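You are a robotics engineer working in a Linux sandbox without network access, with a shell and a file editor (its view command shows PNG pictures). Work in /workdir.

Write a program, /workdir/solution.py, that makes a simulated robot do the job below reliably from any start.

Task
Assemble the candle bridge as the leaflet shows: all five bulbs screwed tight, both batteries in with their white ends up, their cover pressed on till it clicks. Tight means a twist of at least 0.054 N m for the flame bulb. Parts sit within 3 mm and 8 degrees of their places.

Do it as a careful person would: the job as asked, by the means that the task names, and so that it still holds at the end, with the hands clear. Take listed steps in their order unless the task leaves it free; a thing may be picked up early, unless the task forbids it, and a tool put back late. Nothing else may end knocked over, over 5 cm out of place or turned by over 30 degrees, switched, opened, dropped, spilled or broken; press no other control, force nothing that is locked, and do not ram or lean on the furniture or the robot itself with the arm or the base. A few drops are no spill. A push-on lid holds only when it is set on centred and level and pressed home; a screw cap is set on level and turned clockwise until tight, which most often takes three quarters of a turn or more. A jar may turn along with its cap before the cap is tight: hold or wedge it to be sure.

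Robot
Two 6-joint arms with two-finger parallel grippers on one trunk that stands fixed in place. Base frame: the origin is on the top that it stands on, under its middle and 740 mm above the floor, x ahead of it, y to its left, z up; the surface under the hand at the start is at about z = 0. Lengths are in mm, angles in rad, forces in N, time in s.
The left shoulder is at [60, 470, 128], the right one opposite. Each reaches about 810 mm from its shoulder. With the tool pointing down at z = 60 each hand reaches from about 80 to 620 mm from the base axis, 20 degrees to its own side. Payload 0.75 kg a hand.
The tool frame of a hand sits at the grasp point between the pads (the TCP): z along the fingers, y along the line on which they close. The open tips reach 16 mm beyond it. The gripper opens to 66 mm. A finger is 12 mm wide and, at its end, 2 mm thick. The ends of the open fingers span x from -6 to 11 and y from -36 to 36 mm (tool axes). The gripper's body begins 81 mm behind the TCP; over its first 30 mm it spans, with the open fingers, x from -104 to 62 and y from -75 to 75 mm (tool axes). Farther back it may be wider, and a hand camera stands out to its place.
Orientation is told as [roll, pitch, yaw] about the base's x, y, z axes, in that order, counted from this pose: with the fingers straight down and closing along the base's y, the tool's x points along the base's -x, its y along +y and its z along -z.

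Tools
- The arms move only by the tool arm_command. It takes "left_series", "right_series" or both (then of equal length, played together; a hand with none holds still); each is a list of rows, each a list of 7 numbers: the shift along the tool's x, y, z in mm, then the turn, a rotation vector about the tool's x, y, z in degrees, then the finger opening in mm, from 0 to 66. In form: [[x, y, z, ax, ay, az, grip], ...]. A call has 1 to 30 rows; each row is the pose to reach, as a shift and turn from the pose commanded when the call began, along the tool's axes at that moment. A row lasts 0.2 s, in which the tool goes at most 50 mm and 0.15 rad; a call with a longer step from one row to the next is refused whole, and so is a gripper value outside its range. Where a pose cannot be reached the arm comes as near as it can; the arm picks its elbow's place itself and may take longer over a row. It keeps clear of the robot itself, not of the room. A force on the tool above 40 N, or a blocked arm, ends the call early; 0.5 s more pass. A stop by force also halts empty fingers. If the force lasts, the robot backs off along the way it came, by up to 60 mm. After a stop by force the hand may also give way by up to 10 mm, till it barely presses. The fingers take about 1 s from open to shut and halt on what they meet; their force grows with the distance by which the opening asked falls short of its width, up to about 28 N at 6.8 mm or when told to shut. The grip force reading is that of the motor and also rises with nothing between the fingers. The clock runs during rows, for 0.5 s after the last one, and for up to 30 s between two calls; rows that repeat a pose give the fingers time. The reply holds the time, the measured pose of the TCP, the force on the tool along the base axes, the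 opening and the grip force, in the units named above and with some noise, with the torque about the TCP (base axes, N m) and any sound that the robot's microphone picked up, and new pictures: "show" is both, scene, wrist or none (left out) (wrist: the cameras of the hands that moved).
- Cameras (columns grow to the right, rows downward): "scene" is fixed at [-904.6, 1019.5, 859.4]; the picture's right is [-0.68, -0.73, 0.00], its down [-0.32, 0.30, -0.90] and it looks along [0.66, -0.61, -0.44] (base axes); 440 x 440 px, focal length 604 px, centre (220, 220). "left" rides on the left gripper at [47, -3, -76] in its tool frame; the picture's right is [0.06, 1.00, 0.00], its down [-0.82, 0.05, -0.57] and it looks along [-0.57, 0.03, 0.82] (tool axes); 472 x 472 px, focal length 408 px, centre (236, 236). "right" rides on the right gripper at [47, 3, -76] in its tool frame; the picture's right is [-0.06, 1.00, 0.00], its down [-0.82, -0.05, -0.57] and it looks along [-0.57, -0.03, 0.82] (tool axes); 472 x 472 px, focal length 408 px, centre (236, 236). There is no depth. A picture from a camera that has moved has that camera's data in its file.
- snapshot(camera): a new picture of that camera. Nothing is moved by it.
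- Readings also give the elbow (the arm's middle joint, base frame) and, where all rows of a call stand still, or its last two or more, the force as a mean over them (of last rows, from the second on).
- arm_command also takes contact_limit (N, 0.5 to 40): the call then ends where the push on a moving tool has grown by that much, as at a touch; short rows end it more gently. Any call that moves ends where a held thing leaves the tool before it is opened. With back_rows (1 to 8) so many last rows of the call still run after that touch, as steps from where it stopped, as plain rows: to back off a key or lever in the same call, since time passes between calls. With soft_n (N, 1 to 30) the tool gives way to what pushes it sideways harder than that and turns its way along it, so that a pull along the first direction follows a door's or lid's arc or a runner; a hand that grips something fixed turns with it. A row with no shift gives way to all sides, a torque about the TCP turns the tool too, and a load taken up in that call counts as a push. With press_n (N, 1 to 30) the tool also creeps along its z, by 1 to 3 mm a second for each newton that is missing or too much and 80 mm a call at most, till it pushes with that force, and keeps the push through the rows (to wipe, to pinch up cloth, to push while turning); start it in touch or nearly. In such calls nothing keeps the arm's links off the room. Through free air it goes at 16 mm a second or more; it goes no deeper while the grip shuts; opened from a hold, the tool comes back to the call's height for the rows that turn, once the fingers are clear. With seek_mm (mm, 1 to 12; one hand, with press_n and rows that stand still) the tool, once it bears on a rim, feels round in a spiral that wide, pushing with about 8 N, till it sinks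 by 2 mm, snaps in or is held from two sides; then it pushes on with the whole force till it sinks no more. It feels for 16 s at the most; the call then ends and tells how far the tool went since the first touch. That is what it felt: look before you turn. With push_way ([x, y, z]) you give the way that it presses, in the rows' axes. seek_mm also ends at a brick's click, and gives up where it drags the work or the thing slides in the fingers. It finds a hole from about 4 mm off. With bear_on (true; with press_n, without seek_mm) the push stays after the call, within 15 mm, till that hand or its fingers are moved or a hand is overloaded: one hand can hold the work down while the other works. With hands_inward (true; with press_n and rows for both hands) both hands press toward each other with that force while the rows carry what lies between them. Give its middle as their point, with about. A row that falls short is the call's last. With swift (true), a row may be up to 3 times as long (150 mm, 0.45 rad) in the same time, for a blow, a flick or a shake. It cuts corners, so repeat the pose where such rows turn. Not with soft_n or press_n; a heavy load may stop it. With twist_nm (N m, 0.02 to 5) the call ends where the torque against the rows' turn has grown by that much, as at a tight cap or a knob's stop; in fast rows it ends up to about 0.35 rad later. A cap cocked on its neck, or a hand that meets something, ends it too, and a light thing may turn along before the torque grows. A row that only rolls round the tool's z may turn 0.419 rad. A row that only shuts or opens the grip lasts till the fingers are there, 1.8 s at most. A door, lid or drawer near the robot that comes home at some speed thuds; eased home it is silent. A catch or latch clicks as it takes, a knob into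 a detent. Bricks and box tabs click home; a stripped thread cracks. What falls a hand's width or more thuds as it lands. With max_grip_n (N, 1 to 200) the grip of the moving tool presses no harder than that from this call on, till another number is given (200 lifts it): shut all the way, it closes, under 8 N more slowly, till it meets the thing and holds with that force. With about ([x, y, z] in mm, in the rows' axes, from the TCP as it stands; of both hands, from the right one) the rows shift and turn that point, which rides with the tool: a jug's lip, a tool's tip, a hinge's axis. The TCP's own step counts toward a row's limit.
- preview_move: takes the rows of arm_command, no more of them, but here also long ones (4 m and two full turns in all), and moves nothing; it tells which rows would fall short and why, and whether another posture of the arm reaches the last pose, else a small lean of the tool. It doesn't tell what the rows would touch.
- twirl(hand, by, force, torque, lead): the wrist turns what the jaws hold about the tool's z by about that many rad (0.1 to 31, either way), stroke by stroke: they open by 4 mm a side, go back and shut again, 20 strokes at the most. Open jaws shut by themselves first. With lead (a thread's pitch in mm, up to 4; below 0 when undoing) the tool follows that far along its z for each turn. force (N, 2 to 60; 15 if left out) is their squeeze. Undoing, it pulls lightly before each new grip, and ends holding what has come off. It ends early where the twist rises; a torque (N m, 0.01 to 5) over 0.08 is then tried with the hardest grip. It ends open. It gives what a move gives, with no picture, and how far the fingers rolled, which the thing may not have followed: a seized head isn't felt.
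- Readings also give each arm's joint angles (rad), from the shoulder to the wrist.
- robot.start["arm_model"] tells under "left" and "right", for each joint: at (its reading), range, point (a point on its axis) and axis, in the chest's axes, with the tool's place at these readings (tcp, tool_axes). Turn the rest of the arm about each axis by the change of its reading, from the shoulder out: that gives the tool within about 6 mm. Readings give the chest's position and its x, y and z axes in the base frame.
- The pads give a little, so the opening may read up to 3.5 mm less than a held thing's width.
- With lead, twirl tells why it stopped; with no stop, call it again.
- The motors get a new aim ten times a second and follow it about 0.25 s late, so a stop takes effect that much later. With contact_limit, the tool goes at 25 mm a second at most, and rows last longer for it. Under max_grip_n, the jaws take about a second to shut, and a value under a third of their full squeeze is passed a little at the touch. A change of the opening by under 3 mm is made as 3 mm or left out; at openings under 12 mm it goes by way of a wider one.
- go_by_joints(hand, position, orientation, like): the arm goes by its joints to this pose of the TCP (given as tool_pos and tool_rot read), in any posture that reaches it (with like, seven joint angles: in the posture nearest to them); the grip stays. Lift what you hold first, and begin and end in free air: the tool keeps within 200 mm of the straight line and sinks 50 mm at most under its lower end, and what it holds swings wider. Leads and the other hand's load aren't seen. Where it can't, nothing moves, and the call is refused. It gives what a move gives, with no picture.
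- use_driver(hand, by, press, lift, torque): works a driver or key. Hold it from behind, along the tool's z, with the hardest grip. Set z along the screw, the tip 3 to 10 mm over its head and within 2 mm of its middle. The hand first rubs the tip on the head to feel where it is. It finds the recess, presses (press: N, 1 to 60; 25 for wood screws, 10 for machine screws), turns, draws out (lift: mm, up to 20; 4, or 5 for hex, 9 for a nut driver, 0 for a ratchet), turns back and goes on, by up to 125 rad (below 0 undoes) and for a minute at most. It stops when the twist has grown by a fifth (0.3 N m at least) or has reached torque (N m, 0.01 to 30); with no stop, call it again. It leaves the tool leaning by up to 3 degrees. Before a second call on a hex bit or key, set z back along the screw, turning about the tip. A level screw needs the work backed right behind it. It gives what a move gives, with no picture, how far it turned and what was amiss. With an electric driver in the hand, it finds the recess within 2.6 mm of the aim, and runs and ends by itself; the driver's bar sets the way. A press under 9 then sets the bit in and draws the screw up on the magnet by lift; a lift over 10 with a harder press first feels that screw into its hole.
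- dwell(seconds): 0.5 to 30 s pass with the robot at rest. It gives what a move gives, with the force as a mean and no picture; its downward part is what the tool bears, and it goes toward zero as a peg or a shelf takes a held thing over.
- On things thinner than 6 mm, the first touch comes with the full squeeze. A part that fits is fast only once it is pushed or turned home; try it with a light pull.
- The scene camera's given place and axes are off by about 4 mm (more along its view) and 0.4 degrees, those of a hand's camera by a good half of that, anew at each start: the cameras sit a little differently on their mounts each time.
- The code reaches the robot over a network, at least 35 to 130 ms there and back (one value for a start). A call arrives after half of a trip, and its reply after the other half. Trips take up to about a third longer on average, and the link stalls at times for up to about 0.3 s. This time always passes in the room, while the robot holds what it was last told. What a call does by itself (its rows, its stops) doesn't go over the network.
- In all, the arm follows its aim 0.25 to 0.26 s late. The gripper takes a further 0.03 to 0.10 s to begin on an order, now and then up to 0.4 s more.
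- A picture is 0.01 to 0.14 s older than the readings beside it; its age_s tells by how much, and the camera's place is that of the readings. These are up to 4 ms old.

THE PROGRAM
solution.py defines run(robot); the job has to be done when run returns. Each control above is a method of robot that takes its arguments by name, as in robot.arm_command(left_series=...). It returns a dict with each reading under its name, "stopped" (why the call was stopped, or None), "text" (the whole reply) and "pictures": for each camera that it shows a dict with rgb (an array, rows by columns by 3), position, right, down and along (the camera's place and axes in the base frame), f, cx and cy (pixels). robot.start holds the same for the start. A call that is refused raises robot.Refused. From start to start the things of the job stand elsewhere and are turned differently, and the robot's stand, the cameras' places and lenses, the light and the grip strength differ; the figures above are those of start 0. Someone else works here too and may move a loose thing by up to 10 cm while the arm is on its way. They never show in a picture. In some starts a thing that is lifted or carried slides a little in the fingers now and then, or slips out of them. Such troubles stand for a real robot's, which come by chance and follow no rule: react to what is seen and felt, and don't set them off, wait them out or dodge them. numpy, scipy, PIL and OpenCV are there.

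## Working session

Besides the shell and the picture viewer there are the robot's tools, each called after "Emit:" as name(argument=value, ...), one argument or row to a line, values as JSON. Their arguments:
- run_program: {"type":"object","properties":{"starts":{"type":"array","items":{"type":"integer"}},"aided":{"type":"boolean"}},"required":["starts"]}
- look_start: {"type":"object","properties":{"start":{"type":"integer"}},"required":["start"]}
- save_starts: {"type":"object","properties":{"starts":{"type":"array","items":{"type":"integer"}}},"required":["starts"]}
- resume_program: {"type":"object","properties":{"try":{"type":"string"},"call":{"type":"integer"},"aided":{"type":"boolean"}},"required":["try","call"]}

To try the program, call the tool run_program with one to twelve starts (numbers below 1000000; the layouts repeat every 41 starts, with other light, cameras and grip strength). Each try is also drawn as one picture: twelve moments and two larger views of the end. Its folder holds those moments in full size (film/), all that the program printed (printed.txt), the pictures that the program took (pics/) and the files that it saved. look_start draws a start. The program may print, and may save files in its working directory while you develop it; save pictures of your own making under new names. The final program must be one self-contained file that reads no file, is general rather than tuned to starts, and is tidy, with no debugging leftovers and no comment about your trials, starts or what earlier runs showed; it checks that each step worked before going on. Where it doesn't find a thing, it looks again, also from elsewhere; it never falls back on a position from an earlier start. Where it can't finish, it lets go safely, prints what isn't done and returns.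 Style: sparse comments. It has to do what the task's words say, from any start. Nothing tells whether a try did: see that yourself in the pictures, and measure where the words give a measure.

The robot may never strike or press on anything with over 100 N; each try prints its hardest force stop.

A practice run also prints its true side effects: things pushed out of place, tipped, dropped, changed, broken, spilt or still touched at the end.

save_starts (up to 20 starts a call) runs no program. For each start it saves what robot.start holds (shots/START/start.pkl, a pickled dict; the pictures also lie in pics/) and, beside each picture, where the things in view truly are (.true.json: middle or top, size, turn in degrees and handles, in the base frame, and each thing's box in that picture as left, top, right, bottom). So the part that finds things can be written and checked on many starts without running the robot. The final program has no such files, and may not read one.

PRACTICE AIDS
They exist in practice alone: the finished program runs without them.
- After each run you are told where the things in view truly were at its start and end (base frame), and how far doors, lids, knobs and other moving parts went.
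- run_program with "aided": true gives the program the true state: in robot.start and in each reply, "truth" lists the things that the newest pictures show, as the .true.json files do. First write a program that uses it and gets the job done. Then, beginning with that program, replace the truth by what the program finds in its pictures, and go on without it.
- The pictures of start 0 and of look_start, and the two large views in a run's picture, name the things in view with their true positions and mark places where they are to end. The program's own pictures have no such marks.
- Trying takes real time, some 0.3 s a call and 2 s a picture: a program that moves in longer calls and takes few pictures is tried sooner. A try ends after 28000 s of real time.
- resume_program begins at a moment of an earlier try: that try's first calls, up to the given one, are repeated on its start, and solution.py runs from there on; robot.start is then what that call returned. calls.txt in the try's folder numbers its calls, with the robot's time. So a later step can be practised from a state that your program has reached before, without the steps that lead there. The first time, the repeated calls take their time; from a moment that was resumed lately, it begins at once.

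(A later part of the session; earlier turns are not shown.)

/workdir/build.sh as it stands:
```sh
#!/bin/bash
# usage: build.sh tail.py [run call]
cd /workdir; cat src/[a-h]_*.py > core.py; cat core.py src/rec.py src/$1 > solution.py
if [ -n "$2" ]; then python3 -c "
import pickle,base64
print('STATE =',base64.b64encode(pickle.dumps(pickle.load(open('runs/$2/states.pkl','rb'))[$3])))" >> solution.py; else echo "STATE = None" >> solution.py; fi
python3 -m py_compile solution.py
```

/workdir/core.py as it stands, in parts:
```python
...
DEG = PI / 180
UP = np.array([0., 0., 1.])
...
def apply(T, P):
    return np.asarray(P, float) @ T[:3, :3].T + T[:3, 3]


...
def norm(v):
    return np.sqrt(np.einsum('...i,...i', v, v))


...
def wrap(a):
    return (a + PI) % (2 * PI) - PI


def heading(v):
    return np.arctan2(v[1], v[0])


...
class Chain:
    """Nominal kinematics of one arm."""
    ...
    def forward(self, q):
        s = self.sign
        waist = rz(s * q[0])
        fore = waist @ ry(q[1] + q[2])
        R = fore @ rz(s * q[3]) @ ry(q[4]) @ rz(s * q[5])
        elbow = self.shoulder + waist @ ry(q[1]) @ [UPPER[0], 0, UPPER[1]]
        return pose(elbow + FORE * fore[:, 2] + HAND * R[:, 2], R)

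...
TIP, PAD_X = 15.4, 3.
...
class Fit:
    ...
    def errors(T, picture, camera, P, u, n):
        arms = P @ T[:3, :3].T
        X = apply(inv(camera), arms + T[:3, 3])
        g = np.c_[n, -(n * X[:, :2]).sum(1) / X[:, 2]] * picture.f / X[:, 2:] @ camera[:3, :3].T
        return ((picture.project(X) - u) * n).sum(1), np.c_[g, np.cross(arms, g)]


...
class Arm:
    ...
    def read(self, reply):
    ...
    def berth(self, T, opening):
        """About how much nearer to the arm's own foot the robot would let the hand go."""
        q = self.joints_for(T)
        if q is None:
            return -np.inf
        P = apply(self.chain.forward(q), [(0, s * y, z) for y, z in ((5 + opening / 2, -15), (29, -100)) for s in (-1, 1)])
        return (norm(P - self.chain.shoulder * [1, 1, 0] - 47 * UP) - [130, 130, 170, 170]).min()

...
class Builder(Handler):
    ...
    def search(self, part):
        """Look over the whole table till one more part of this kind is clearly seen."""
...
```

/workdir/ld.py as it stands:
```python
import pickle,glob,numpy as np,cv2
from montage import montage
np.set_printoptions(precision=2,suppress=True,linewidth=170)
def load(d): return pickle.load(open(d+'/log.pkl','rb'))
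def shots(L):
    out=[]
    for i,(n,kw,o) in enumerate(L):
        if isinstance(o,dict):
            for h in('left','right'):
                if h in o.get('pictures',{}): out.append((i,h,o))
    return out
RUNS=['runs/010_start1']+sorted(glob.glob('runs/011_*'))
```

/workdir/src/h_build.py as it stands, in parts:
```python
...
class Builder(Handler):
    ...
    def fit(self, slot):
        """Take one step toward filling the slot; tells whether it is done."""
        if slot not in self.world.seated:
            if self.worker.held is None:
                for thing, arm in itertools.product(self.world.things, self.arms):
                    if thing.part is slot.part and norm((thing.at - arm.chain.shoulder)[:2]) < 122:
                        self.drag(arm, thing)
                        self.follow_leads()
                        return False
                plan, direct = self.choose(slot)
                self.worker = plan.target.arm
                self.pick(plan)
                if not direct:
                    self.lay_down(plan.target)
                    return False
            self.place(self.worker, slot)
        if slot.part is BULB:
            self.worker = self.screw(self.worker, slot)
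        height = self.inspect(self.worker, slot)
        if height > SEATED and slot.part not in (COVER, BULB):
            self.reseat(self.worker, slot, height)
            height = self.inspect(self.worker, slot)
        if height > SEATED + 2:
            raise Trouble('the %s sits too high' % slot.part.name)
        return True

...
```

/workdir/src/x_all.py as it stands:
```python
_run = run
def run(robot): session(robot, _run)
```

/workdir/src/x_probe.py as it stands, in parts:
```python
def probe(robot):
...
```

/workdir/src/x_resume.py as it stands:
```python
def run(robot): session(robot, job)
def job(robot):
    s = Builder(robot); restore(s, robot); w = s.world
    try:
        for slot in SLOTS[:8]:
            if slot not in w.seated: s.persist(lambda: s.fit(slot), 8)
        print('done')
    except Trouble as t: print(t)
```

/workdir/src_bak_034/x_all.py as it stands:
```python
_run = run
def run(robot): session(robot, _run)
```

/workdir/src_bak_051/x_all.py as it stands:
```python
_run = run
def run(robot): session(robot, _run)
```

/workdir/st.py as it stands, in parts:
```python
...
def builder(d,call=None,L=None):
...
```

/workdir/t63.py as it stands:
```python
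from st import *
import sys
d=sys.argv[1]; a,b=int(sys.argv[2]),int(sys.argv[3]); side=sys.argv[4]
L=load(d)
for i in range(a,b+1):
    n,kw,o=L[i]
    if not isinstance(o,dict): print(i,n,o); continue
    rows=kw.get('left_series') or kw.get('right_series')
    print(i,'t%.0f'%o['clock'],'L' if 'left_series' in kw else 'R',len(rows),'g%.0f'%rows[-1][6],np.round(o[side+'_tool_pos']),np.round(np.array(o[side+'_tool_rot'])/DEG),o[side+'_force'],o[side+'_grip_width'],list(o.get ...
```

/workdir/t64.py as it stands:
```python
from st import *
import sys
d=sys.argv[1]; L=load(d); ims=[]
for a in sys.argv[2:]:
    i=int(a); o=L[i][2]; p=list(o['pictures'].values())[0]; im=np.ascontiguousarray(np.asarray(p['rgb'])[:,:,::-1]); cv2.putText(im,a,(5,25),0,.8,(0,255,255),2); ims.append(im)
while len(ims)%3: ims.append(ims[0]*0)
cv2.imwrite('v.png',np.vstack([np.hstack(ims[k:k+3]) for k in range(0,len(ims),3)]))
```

```bash
cd /workdir; cat runs/052_start540/dbg.txt | cut -c1-220 | head -50
```

```text
  pick collar left [175.21 374.46   6.61] up 1.00 lean 38 cost 9.15
NOTE route 3.46 [40.0, 40.0, 9.5, 25.9]
  gone collar [175.21 374.46   6.61] 0.0
  new collar [167.94 414.49   7.09] 1.0 0.82
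    score 0.0 200 [-1.01  0.96 -0.06  0.07  0.02  1.39]
      peek peek_01_pick.png
TROUBLE the collar is not where it was approach
lead collar [175.21 374.46   6.61]
NOTE drag collar [167.94 414.49   7.09]
  gone collar [167.94 414.49   7.09] 0.01
    score 0.0 198 [ 1.6  -0.06 -0.62  0.09  0.    3.4 ]
      peek peek_02_pick.png
TROUBLE the collar is not where it was approach
lead collar [167.94 414.49   7.09]
  new collar [159.57 455.64   6.28] 1.0 0.89
NOTE drag collar [159.57 455.64   6.28]
    score 0.82 182 [ 0.52 -0.13  0.65 -0.03 -0.07 -1.62]
STOP left left hand out of reach, approached as far as the arm can row 10 (row 10: the arm would meet the robot's body; short by 4.0 mm and 0.0 rad) [5.6 1.4 4.6]
STOP left left hand out of reach, approached as far as the arm can row 1 (row 1: the arm would meet the robot's body; short by 4.0 mm and 0.017 rad) [5.2 1.3 4.7]
TROUBLE left hand out of reach, approached as far as the arm can follow
lead collar [160.09 455.51   6.93]
search collar 0.7
  new collar [159.07 455.74   6.47] 1.0 0.87
TROUBLE no collar can be taken choose
NOTE drag collar [159.07 455.74   6.47]
    score 0.81 192 [ 0.89 -0.14  0.41 -0.08 -0.12  1.85]
STOP left left hand out of reach, approached as far as the arm can row 9 (row 9: the arm would meet the robot's body; short by 3.0 mm and 0.0 rad) [4.6 0.4 6.3]
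STOP left left hand out of reach, approached as far as the arm can row 1 (row 1: the arm would meet the robot's body; short by 4.0 mm and 0.017 rad) [ 3.7 -0.2  6.3]
TROUBLE left hand out of reach, approached as far as the arm can follow
lead collar [159.96 455.59   6.88]
  new collar [159.04 456.06   6.46] 1.0 0.91
NOTE drag collar [159.04 456.06   6.46]
    score 0.83 183 [ 1.13 -0.33  0.69 -0.03 -0.04  0.18]
STOP left left hand out of reach, approached as far as the arm can row 8 (row 8: the arm would meet the robot's body; short by 3.0 mm and 0.0 rad) [ 3.  -1.6  6.6]
STOP left left hand out of reach, approached as far as the arm can row 1 (row 1: the arm would meet the robot's body; short by 4.0 mm and 0.017 rad) [ 3.5 -0.1  6.4]
TROUBLE left hand out of reach, approached as far as the arm can follow
lead collar [160.17 455.72   7.15]
  new collar [159.11 456.16   6.41] 1.0 0.92
NOTE drag collar [159.11 456.16   6.41]
    score 0.81 190 [ 1.05 -0.75  0.43 -0.05 -0.12  3.2 ]
STOP left left hand out of reach, approached as far as the arm can row 10 (row 10: the arm would meet the robot's body; short by 5.0 mm and 0.0 rad) [ 2.3 -0.6  7.5]
STOP left left hand out of reach, approached as far as the arm can row 1 (row 1: the arm would meet the robot's body; short by 5.0 mm and 0.017 rad) [2.9 0.9 6.2]
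TROUBLE left hand out of reach, approached as far as the arm can follow
lead collar [160.16 455.42   6.84]
  new collar [159.04 455.28   7.08] 1.0 0.87
NOTE drag collar [159.04 455.28   7.08]
    score 0.79 190 [ 0.88  0.02 -0.22 -0.08 -0.09 -1.21]
STOP left left hand out of reach, approached as far as the arm can row 9 (row 9: the arm would meet the robot's body; short by 4.0 mm and 0.0 rad) [ 8.3 -1.   2.5]
STOP left left hand out of reach, approached as far as the arm can row 1 (row 1: the arm would meet the robot's body; short by 4.0 mm and 0.017 rad) [7.2 0.  2.3]
TROUBLE left hand out of reach, approached as far as the arm can follow
```

```bash
cd /workdir; python3 t63.py runs/052_start540 6 14 left | cut -c1-110; python3 - <<'E'
from st import *
np.set_printoptions(precision=1,suppress=True)
d='runs/051_start540'; s=builder(d,193); a=s.arms[0]
print(a.errors[:6]/DEG,a.errors[12:])
L=load('runs/052_start540')
for i in range(8,13):
    a.read(L[i][2]); T=a.tool; print(i,apply(T,(-1.3,0,TIP)),np.arccos(-T[2,2])/DEG,a.berth(T,a.width),a.q/DEG)
E
```

```text
6 t493 L 8 g66 [ 84. 440. 244.] [ -3.  17. -28.] [5.1, -5.0, 6.5] 65.3 ['left']  
7 t496 L 12 g66 [105. 346. 254.] [ 0. 21. 41.] [-6.0, 5.0, -8.8] 65.3 ['left']  
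8 t499 L 11 g66 [216. 444.  72.] [-3. 37. -6.] [3.4, -2.3, 6.8] 65.3 ['left']  
9 t502 L 1 g6 [216. 444.  71.] [-3. 37. -7.] [0.5, 0.4, 4.9] 5.0 []  
10 t504 L 7 g6 [198. 444.  52.] [-3. 37. -7.] [8.5, -0.5, 2.0] 5.0 []  
11 t507 L 13 g6 [188. 446.  42.] [-3. 37. -6.] [5.6, 1.4, 4.6] 5.0 []  
12 t508 L 15 g6 [188. 446.  42.] [-3. 37. -7.] [5.2, 1.3, 4.7] 5.0 []  
13 t511 L 14 g6 [186. 445. 131.] [-3. 37. -8.] [-0.5, 1.3, -9.4] 5.0 []  
14 t513 L 9 g6 [ 74. 428. 248.] [-3. 19.  8.] [6.2, -0.7, 7.0] 5.0 ['left']  
[ 0.8  0.2 -0.1 -3.2 -0.2 -0.1] [ 0.1 -2.  -0.3]
8 [210.5 451.4  57.8] 36.52145150696602 42.696018660821835 [  6.3  -1.6 132.6   2.6  85.6  -0.4]
9 [209.8 451.9  56.7] 36.94116864017459 40.34771243109748 [  6.2  -1.2 132.7   2.6  85.6  -0.6]
10 [191.9 452.4  37.5] 36.725828079470745 19.60711193974015 [  6.3  -1.3 137.7   2.9  80.4  -0.8]
11 [182.4 453.7  27.5] 36.53143376823127 9.214071152639832 [  6.4  -1.2 140.4   2.9  77.5  -0.8]
12 [182.3 453.7  27.5] 36.54892278529409 9.071149485188982 [  6.4  -1.2 140.4   2.9  77.5  -0.8]
```

```bash
cd /workdir; python3 - <<'E'
import pickle,glob,re,numpy as np
from core import *
np.set_printoptions(precision=0,suppress=True,linewidth=200)
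D=pickle.load(open('/workdir/runs/033_start23/probe.pkl','rb')); ch=Chain('left'); rows=[]
for op,qs,text in D:
    m=re.search(r'\(row (\d+): the arm would meet the robot.s body; short by ([\d.]+) mm',text)
    if not m: continue
    k=int(m.group(1))-2
    if k<0: continue
    T=ch.forward(qs[k]); tip=T[:3,3]+TIP*T[:3,2]-ch.shoulder*[1,1,0]
    flip=T[2,0]<0
    P=apply(T,[(0,s*y,z) for y,z in((5+op/2,-15),(29,-100)) for s in(-1,1)])
    b=(norm(P-ch.shoulder*[1,1,0]-47*UP)-[130,130,170,170]).min()
    rel=wrap(heading(-T[:3,2])-heading(tip))/DEG
    rows.append((op,flip,np.arccos(-T[2,2])/DEG,norm(tip[:2])+float(m.group(2)),tip[2],heading(tip)/DEG,b+float(m.group(2)),rel,T[2,1]/DEG,float(m.group(2))))
R=np.array(rows); m0=(R[:,2]>25)&(R[:,2]<55)
for a in range(-130,20,15):
    m=m0&(R[:,5]>=a)&(R[:,5]<a+15); print(a,m.sum(),np.percentile(R[m,6],(0,25,50,75,100)))
for a in range(-45,45,10):
    m=m0&(R[:,7]>=a)&(R[:,7]<a+10)
    if m.sum(): print('rel',a,m.sum(),np.percentile(R[m,6],(0,25,50,75,100)))
print(np.percentile(R[m0,9],(0,25,50,75,100)))
m=m0&(R[:,0]==4); X=R[m]; print(X[np.argsort(X[:,6])][:12]); print(X[np.argsort(X[:,6])][-6:])
E
```

```text
-130 29 [-4. -0.  2.  4. 17.]
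-115 34 [-6. -0.  1.  2.  5.]
-100 24 [-11.  -2.   0.   2.   5.]
-85 26 [-13.  -6.  -4.  -3.   1.]
-70 41 [-11.  -3.   0.   2.   7.]
-55 22 [-2.  2.  4.  6.  7.]
-40 30 [-10.   3.   4.   6.   9.]
-25 36 [-8. -1.  3.  5.  8.]
-10 31 [-5. -1.  0.  2.  5.]
5 31 [-5. -1.  2.  4.  7.]
rel -45 4 [-4. -2. -1.  0.  0.]
rel -35 16 [-7. -3.  1.  4. 17.]
rel -25 32 [-11.  -3.  -1.   3.  10.]
rel -15 52 [-5. -3.  1.  3.  8.]
rel -5 83 [-8. -1.  2.  4.  8.]
rel 5 66 [-11.  -1.   2.   3.   7.]
rel 15 32 [-13.  -1.   2.   4.   7.]
rel 25 13 [-10.  -5.   0.   4.   6.]
rel 35 5 [-4.  3.  3.  5.  6.]
[3. 4. 4. 5. 8.]
[[  4.   0.  38. 100.   4. -84. -13.  21.  -2.   5.]
 [  4.   0.  46.  97.   4. -70. -11. -17.  -1.   5.]
 [  4.   0.  42.  99.   4. -68. -11. -18.   2.   4.]
 [  4.   0.  30. 106.  13. -80. -11.  17.  -1.   3.]
 [  4.   0.  53.  96.   4. -10.  -8.  12.   2.   4.]
 [  4.   1.  27. 110.   7. -60.  -8.  -2.   7.   4.]
 [  4.   0.  55.  99.   7. -75.  -8. -23.   1.   4.]
 [  4.   0.  54.  96.   9. -72.  -7.  -1.  -2.   4.]
 [  4.   1.  26. 112.  13. -59.  -7. -20.  -0.   6.]
 [  4.   0.  39. 103.   7. -73.  -7.  -4.   1.   5.]
 [  4.   0.  30. 111.   4. -73.  -7. -26.  -1.   5.]
 [  4.   0.  35. 104.   3. -81.  -7.   4.  -2.   4.]]
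[[   4.    0.   36.  121.   10.  -42.    6.   20.   -1.    4.]
 [   4.    0.   55.  111.   12.  -38.    7.    6.    1.    3.]
 [   4.    0.   39.  119.   10.  -34.    7.    4.  -10.    5.]
 [   4.    0.   50.  117.   12.  -37.    7.  -24.    3.    3.]
 [   4.    0.   48.  120.   13.  -29.    9.  -25.   -1.    6.]
 [   4.    0.   42.  122.    8. -123.   10.  -23.   -1.    3.]]
```

```bash
cd /workdir; grep -n "CHECKPOINT\|pick collar" runs/050_start502/dbg.txt | cut -c1-100 | sed -n 4,16p; grep -n "CHECKPOINT\|pick collar" runs/051_start537/dbg.txt | cut -c1-100 | sed -n 10,16p
```

```text
88:CHECKPOINT 104
90:  pick collar left [ 38.05 171.96   6.58] up 1.00 lean 20 cost 7.55 score 0.98 184 [-0.26 -0.25 -
110:CHECKPOINT 127
113:  pick collar left [348.88 436.19  13.36] up 0.91 lean -10 cost 7.54 score 0.65 218 [-0.82 -0.4 
134:CHECKPOINT 151
137:  pick collar left [303.06 362.08  15.16] up 1.00 lean 20 cost 7.85 score 0.93 179 [ 0.09 -0.42 
158:CHECKPOINT 175
161:  pick collar left [105.7  234.59   6.71] up 1.00 lean 10 cost 8.12 score 0.98 180 [-0.21 -0.17 
182:CHECKPOINT 200
185:  pick collar left [ 41.77 337.04   7.21] up 1.00 lean 38 cost 10.92 score 0.83 207 [-0.51 -1.96
205:CHECKPOINT 222
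228:CHECKPOINT 245
249:CHECKPOINT 266
157:CHECKPOINT 177
159:  pick collar left [216.13 277.1   10.28] up 0.96 lean 10 cost 8.58 score 0.84 169 [ 0.92 -0.68 
179:CHECKPOINT 200
182:  pick collar left [ 79.49 337.35   7.06] up 0.99 lean 30 cost 15.52 score 0.92 161 [-0.72  0.73
187:  pick collar right [120.  115.    6.5] up 1.00 lean -10 cost 5.45 score 0.79 219 [-0.75 -1.33  
207:CHECKPOINT 237
229:CHECKPOINT 260
```

```bash
cd /workdir; sed -i 's/\[:2\]) < 122:/[:2]) < 140:/' src/h_build.py; ./build.sh x_resume.py 050_start502 200; sed -i 's/\[:2\]) < 140:/[:2]) < 122:/' src/h_build.py
```

```text
(no output)
```

Emit:
resume_program(
  try="050_start502",
  call=200,
)

```text
start 502: the program ran to its end; ended at 708 s after 80 calls; force stops 0; side effects: none; picture: runs/053_start502/film.png
truly, at the start (base frame, mm): candle bridge middle [222.0, -8.0, 64.0], turned 145.0 degrees; candle collar middle [31.0, 172.0, 7.0], turned 110.0 degrees; candle sleeve middle [324.0, 137.0, 11.0], turned 177.0 degrees; candle collar middle [34.0, 335.0, 7.0], turned -143.0 degrees; candle sleeve middle [244.0, 233.0, 32.0], turned -39.0 degrees; candle collar middle [98.0, 234.0, 7.0], turned -9.0 degrees; candle sleeve middle [416.0, 293.0, 32.0], turned 29.0 degrees; candle collar middle [296.0, 361.0, 15.0], turned -75.0 degrees; candle sleeve middle [386.0, 245.0, 32.0], turned -95.0 degrees; candle collar middle [342.0, 435.0, 13.0], turned 103.0 degrees; candle sleeve middle [396.0, 342.0, 32.0], turned -4.0 degrees; battery middle [354.0, -410.0, 33.0], turned -144.0 degrees; battery middle [275.0, -391.0, 33.0], turned 116.0 degrees; flame bulb middle [172.0, -288.0, 34.0], turned 0.0 degrees; flame bulb middle [125.0, -173.0, 26.0], turned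 -174.0 degrees; flame bulb middle [132.0, -219.0, 34.0], turned -25.0 degrees
truly, at the end (base frame, mm): candle bridge middle [230.0, -30.0, 64.0], turned -166.0 degrees; candle collar middle [345.0, -32.0, 37.0], turned -148.0 degrees; candle sleeve middle [324.0, 137.0, 11.0], turned 177.0 degrees; candle collar middle [35.0, 342.0, 7.0], turned -138.0 degrees; candle sleeve middle [244.0, 233.0, 32.0], turned -39.0 degrees; candle collar middle [183.0, -74.0, 55.0], turned 167.0 degrees; candle sleeve middle [416.0, 293.0, 32.0], turned 29.0 degrees; candle collar middle [292.0, -46.0, 55.0], turned 96.0 degrees; candle sleeve middle [386.0, 245.0, 32.0], turned -95.0 degrees; candle collar middle [129.0, -87.0, 37.0], turned -66.0 degrees; candle sleeve middle [396.0, 342.0, 32.0], turned -4.0 degrees; flame bulb middle [172.0, -288.0, 34.0], turned 0.0 degrees; flame bulb middle [125.0, -173.0, 26.0], turned -174.0 degrees; flame bulb middle [132.0, -219.0, 34.0], turned -25.0 degrees; flame bulb middle [373.0, -368.0, 34.0], turned 21.0 degrees; flame bulb middle [215.0, -445.0, 26.0], turned -39.0 degrees
no headway
```

```bash
cd /workdir; cat runs/053_start502/dbg.txt | cut -c1-170 | head -24
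```

```text
NOTE drag collar [ 41.77 337.04   7.21]
NOTE route 7.48 [6.9, 6.9, 12.8, 37.8]
    score 0.84 176 [-0.45 -2.3  -0.55 -3.49  1.58  0.73]
NOTE drag at [ 0.07  0.32  8.06  0.03  0.2  -0.1 ] [-1.1 -4.3  5.4] 38.83
NOTE drag at [ 0.52  0.12  2.79 -0.47  0.23 -0.26] [-1.1 -3.1  6.8] 38.83
NOTE drag at [ 0.12 -0.19 -2.11 -0.56  0.2  -0.21] [ 0.7 -4.4  9.2] 38.83
NOTE drag end [-0.41 -0.68 -3.63 -0.18  0.01  0.21] [ 0.7 12.7  1.9]
lead collar [ 41.32 334.74   6.66]
NOTE route 0.77 [-11.3, 34.1, 37.8, 40.0]
  new collar [ 42.78 337.11   6.78] 1.0 0.91
NOTE drag collar [ 42.78 337.11   6.78]
NOTE route 0.35 [33.7, -9.3, 40.0, 40.0]
    score 0.86 208 [-1.22 -0.64 -0.01  0.06 -0.09  3.04]
NOTE drag at [ 0.54  1.52  8.55 -0.11  0.01 -0.05] [-0.1 -7.1 -0.5] 36.82
NOTE drag at [-1.01  1.29  1.91 -0.59  0.23 -0.09] [ 0.8 -1.5  5.2] 36.82
NOTE drag at [-0.69  0.8  -0.25 -0.64  0.17 -0.13] [-0.8  6.7 16.3] 36.82
NOTE drag end [ 0.14 -0.82 -4.59 -0.35  0.11  0.1 ] [ 3.  11.3  1. ]
lead collar [ 41.56 336.47   6.77]
NOTE route 1.5 [-8.6, 34.1, 39.0, 40.0]
  new collar [ 44.68 339.29   6.8 ] 1.0 0.87
NOTE drag collar [ 44.68 339.29   6.8 ]
NOTE route 0.43 [35.1, -7.2, 40.0, 40.0]
    score 0.89 212 [-0.95 -0.88 -0.07  0.12 -0.05  0.64]
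NOTE drag at [-0.21 -0.37  9.56 -0.35 -0.25 -0.25] [ 0.  -7.4  3.3] 34.49
```

```bash
cd /workdir; rm -rf src_drag; cp -r src src_drag; cp src/x_resume.py /tmp/; rm -rf src; cp -r src_bak_051 src; cp /tmp/x_resume.py src/; ./build.sh x_all.py; diff solution.py runs/051_start540/solution.py && echo same; sed -n 88,122p runs/051_start539/dbg.txt | cut -c1-150
```

```text
same
    seen cover 0.62 191 24453 0.99 [ 0.03 -0.09  0.42 -0.65 -0.19 -0.02]
CHECKPOINT 104
SLOT 3 collar
  pick collar left [412.08 260.95  13.98] up 1.00 lean -10 cost 6.43 score 0.63 220 [-0.07 -0.8  -1.66  0.09 -0.02 -5.36]
    at [-0.82 -0.35  0.1  -0.14 -0.31 -0.11] [ 1.4 -1.5  6.2]
    grip 37.2 18.7
    load 0.77 347 [ 1.46  0.12 -1.47 -0.01  0.55 -0.  ]
    bridge 0.73 326 [ 1.17 -0.67 -1.12  0.14 -0.42 -0.05]
    load 0.80 344 [ 0.04  0.01 -0.08 -0.03  0.03 -0.1 ]
    bridge 0.71 318 [ 0.42  0.69 -1.53 -0.08 -0.02  0.18]
    seat gap 1.07
    down 10 [-0.24 -0.49  2.36  0.38  0.05 -0.02]
    down 5 [-0.26 -0.23  1.72  0.43  0.06 -0.16]
    down -4.5 [ 1.06 -1.21  5.3  -0.23 -0.25 -0.08] [  2.6 -22.2  10.2]
    down -8 [ 1.14 -1.85  3.91 -0.73 -0.21  0.28] [  1.6 -21.8  15.8]
    down -12 [ 1.04 -2.11  7.46 -1.   -0.29 -0.1 ] [  1.6 -16.6  17.4]
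    STALLED
    load 0.17 340 [-0.28 -0.15  0.76  0.48  4.24 -0.14]
      peek peek_01_load.png
TROUBLE the part has shifted in the hand refit_load
  lay down [135.  100.    6.5] [0. 0. 1.]
    load 0.12 349 [-0.44  0.37  1.22  0.23 -0.15 -0.04]
      peek peek_02_load.png
  pick collar right [135.  100.    6.5] up 1.00 lean -10 cost 5.04 score 0.79 233 [-1.18 -0.74  0.14  0.17  0.05  2.84]
    at [-0.7  -0.18 -0.51  0.19 -0.13  0.02] [ -0.3 -12.4   1.9]
    grip 0.0 10.0
TROUBLE the collar was missed pick
lead collar [133.82  99.26   6.64]
  new collar [215.45  66.91   5.69] 1.0 0.94
  pick collar right [215.45  66.91   5.69] up 1.00 lean -10 cost 4.94 score 0.68 230 [-1.2   1.22  0.96  1.15 -0.19  0.45]
    at [ 0.3  -1.14 -0.96  0.24  0.1  -0.  ] [1.6 3.8 5.4]
    grip 37.2 18.5
    load 0.81 366 [ 1.   -0.05 -0.23 -0.15  0.54 -1.12]
    bridge 0.79 274 [-1.99 -0.06  2.25  0.17  0.34 -0.25]
    load 0.84 362 [ 0.01 -0.04 -0.04 -0.2   0.01 -1.25]
```

```bash
cd /workdir; python3 t63.py runs/051_start539 112 136 left | cut -c1-120 | head -16; python3 - <<'E'
from st import *
L=load('runs/051_start539'); print([i for i in range(105,140) if L[i][2].get('pictures')])
E
```

```text
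112 t324 L 7 g0 [419. 252.  54.] [ -5. -11.  10.] [-1.4, 1.0, -10.4] 37.2 []  
113 t328 L 19 g0 [126. -88. 157.] [ -5. -10. -32.] [0.3, -8.2, 7.2] 37.2 ['left']  
114 t331 L 7 g0 [129. -91. 127.] [ -5. -10. -31.] [1.0, -10.6, 6.4] 37.2 ['left']  
115 t334 L 4 g0 [130. -92. 124.] [ -5. -10. -31.] [0.9, -18.7, 5.5] 37.2 []  
116 t335 L 5 g0 [130. -92. 119.] [ -5. -10. -31.] [0.8, -18.0, 5.3] 37.2 []  
117 t337 L 7 g0 [131. -92. 113.] [ -5. -11. -31.] [2.6, -22.2, 10.2] 37.6 []  
118 t339 L 6 g0 [131. -93. 108.] [ -6. -11. -30.] [1.6, -21.8, 15.8] 37.6 []  
119 t341 L 6 g0 [131. -93. 108.] [ -6. -11. -31.] [1.6, -16.6, 17.4] 37.6 []  
120 t343 L 8 g0 [132. -92. 134.] [ -6. -11. -31.] [-0.4, 8.2, -8.8] 37.6 []  
121 t345 L 4 g0 [130. -90. 127.] [ -5. -10. -31.] [0.5, -0.8, 4.3] 37.6 ['left']  
122 t349 L 14 g0 [131. -89. 217.] [ -5. -11. -32.] [-2.6, 32.0, -12.9] 37.6 []  
123 t354 L 16 g0 [134.  87.  49.] [ -4. -13. -61.] [3.6, -15.1, -3.0] 37.6 ['left']  
124 t356 L 7 g0 [134.  88.  33.] [ -4. -13. -60.] [0.1, -2.4, 6.4] 37.6 []  
125 t359 L 7 g0 [133.  88.  26.] [ -5. -14. -60.] [-2.0, -1.0, 13.4] 37.6 []  
126 t359 L 1 g0 [133.  88.  25.] [ -5. -14. -60.] [-0.9, 5.0, -1.2] 37.6 []  
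127 t360 L 1 g45 [133.  88.  25.] [ -5. -14. -60.] [-1.5, 3.6, -2.4] 45.6 []  
[106, 113, 114, 121, 123, 128, 130]
```

```bash
cd /workdir; python3 t64.py runs/051_start539 113 114 121 123 128 130
```

```text
(no output)
```

View /workdir/v.png

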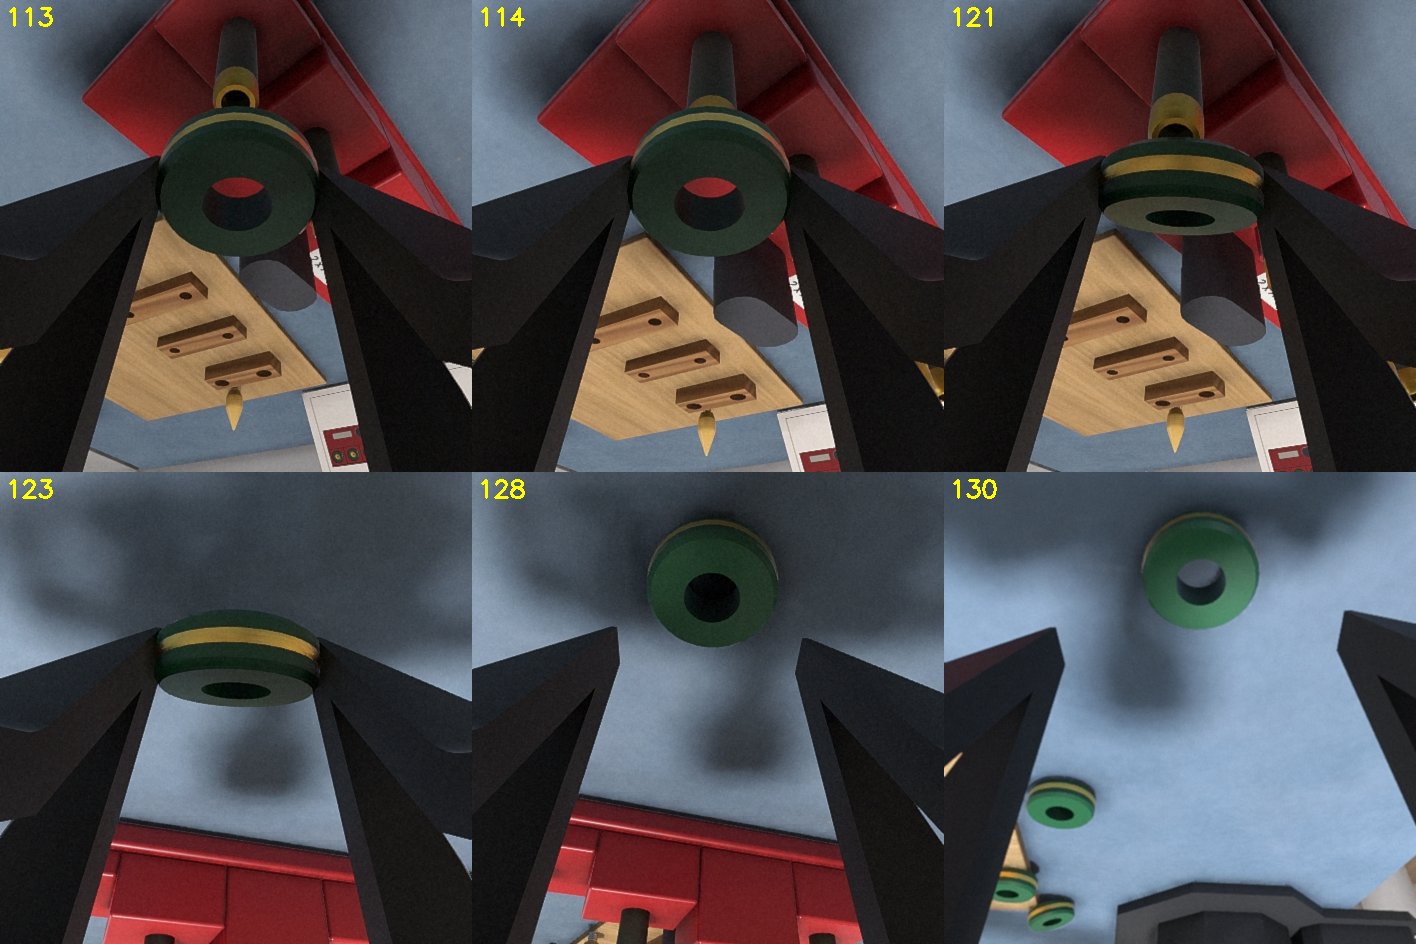

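```bash
cd /workdir; sed -n 131,134p runs/051_start539/calls.txt | cut -c1-260; grep -c . runs/051_start539/calls.txt; grep -i -c "thud\|snap" runs/051_start539/calls.txt
```

```text
131 377.2 s arm_command
132 378.7 s arm_command
133 380.1 s arm_command
134 381.8 s arm_command
696
0
```

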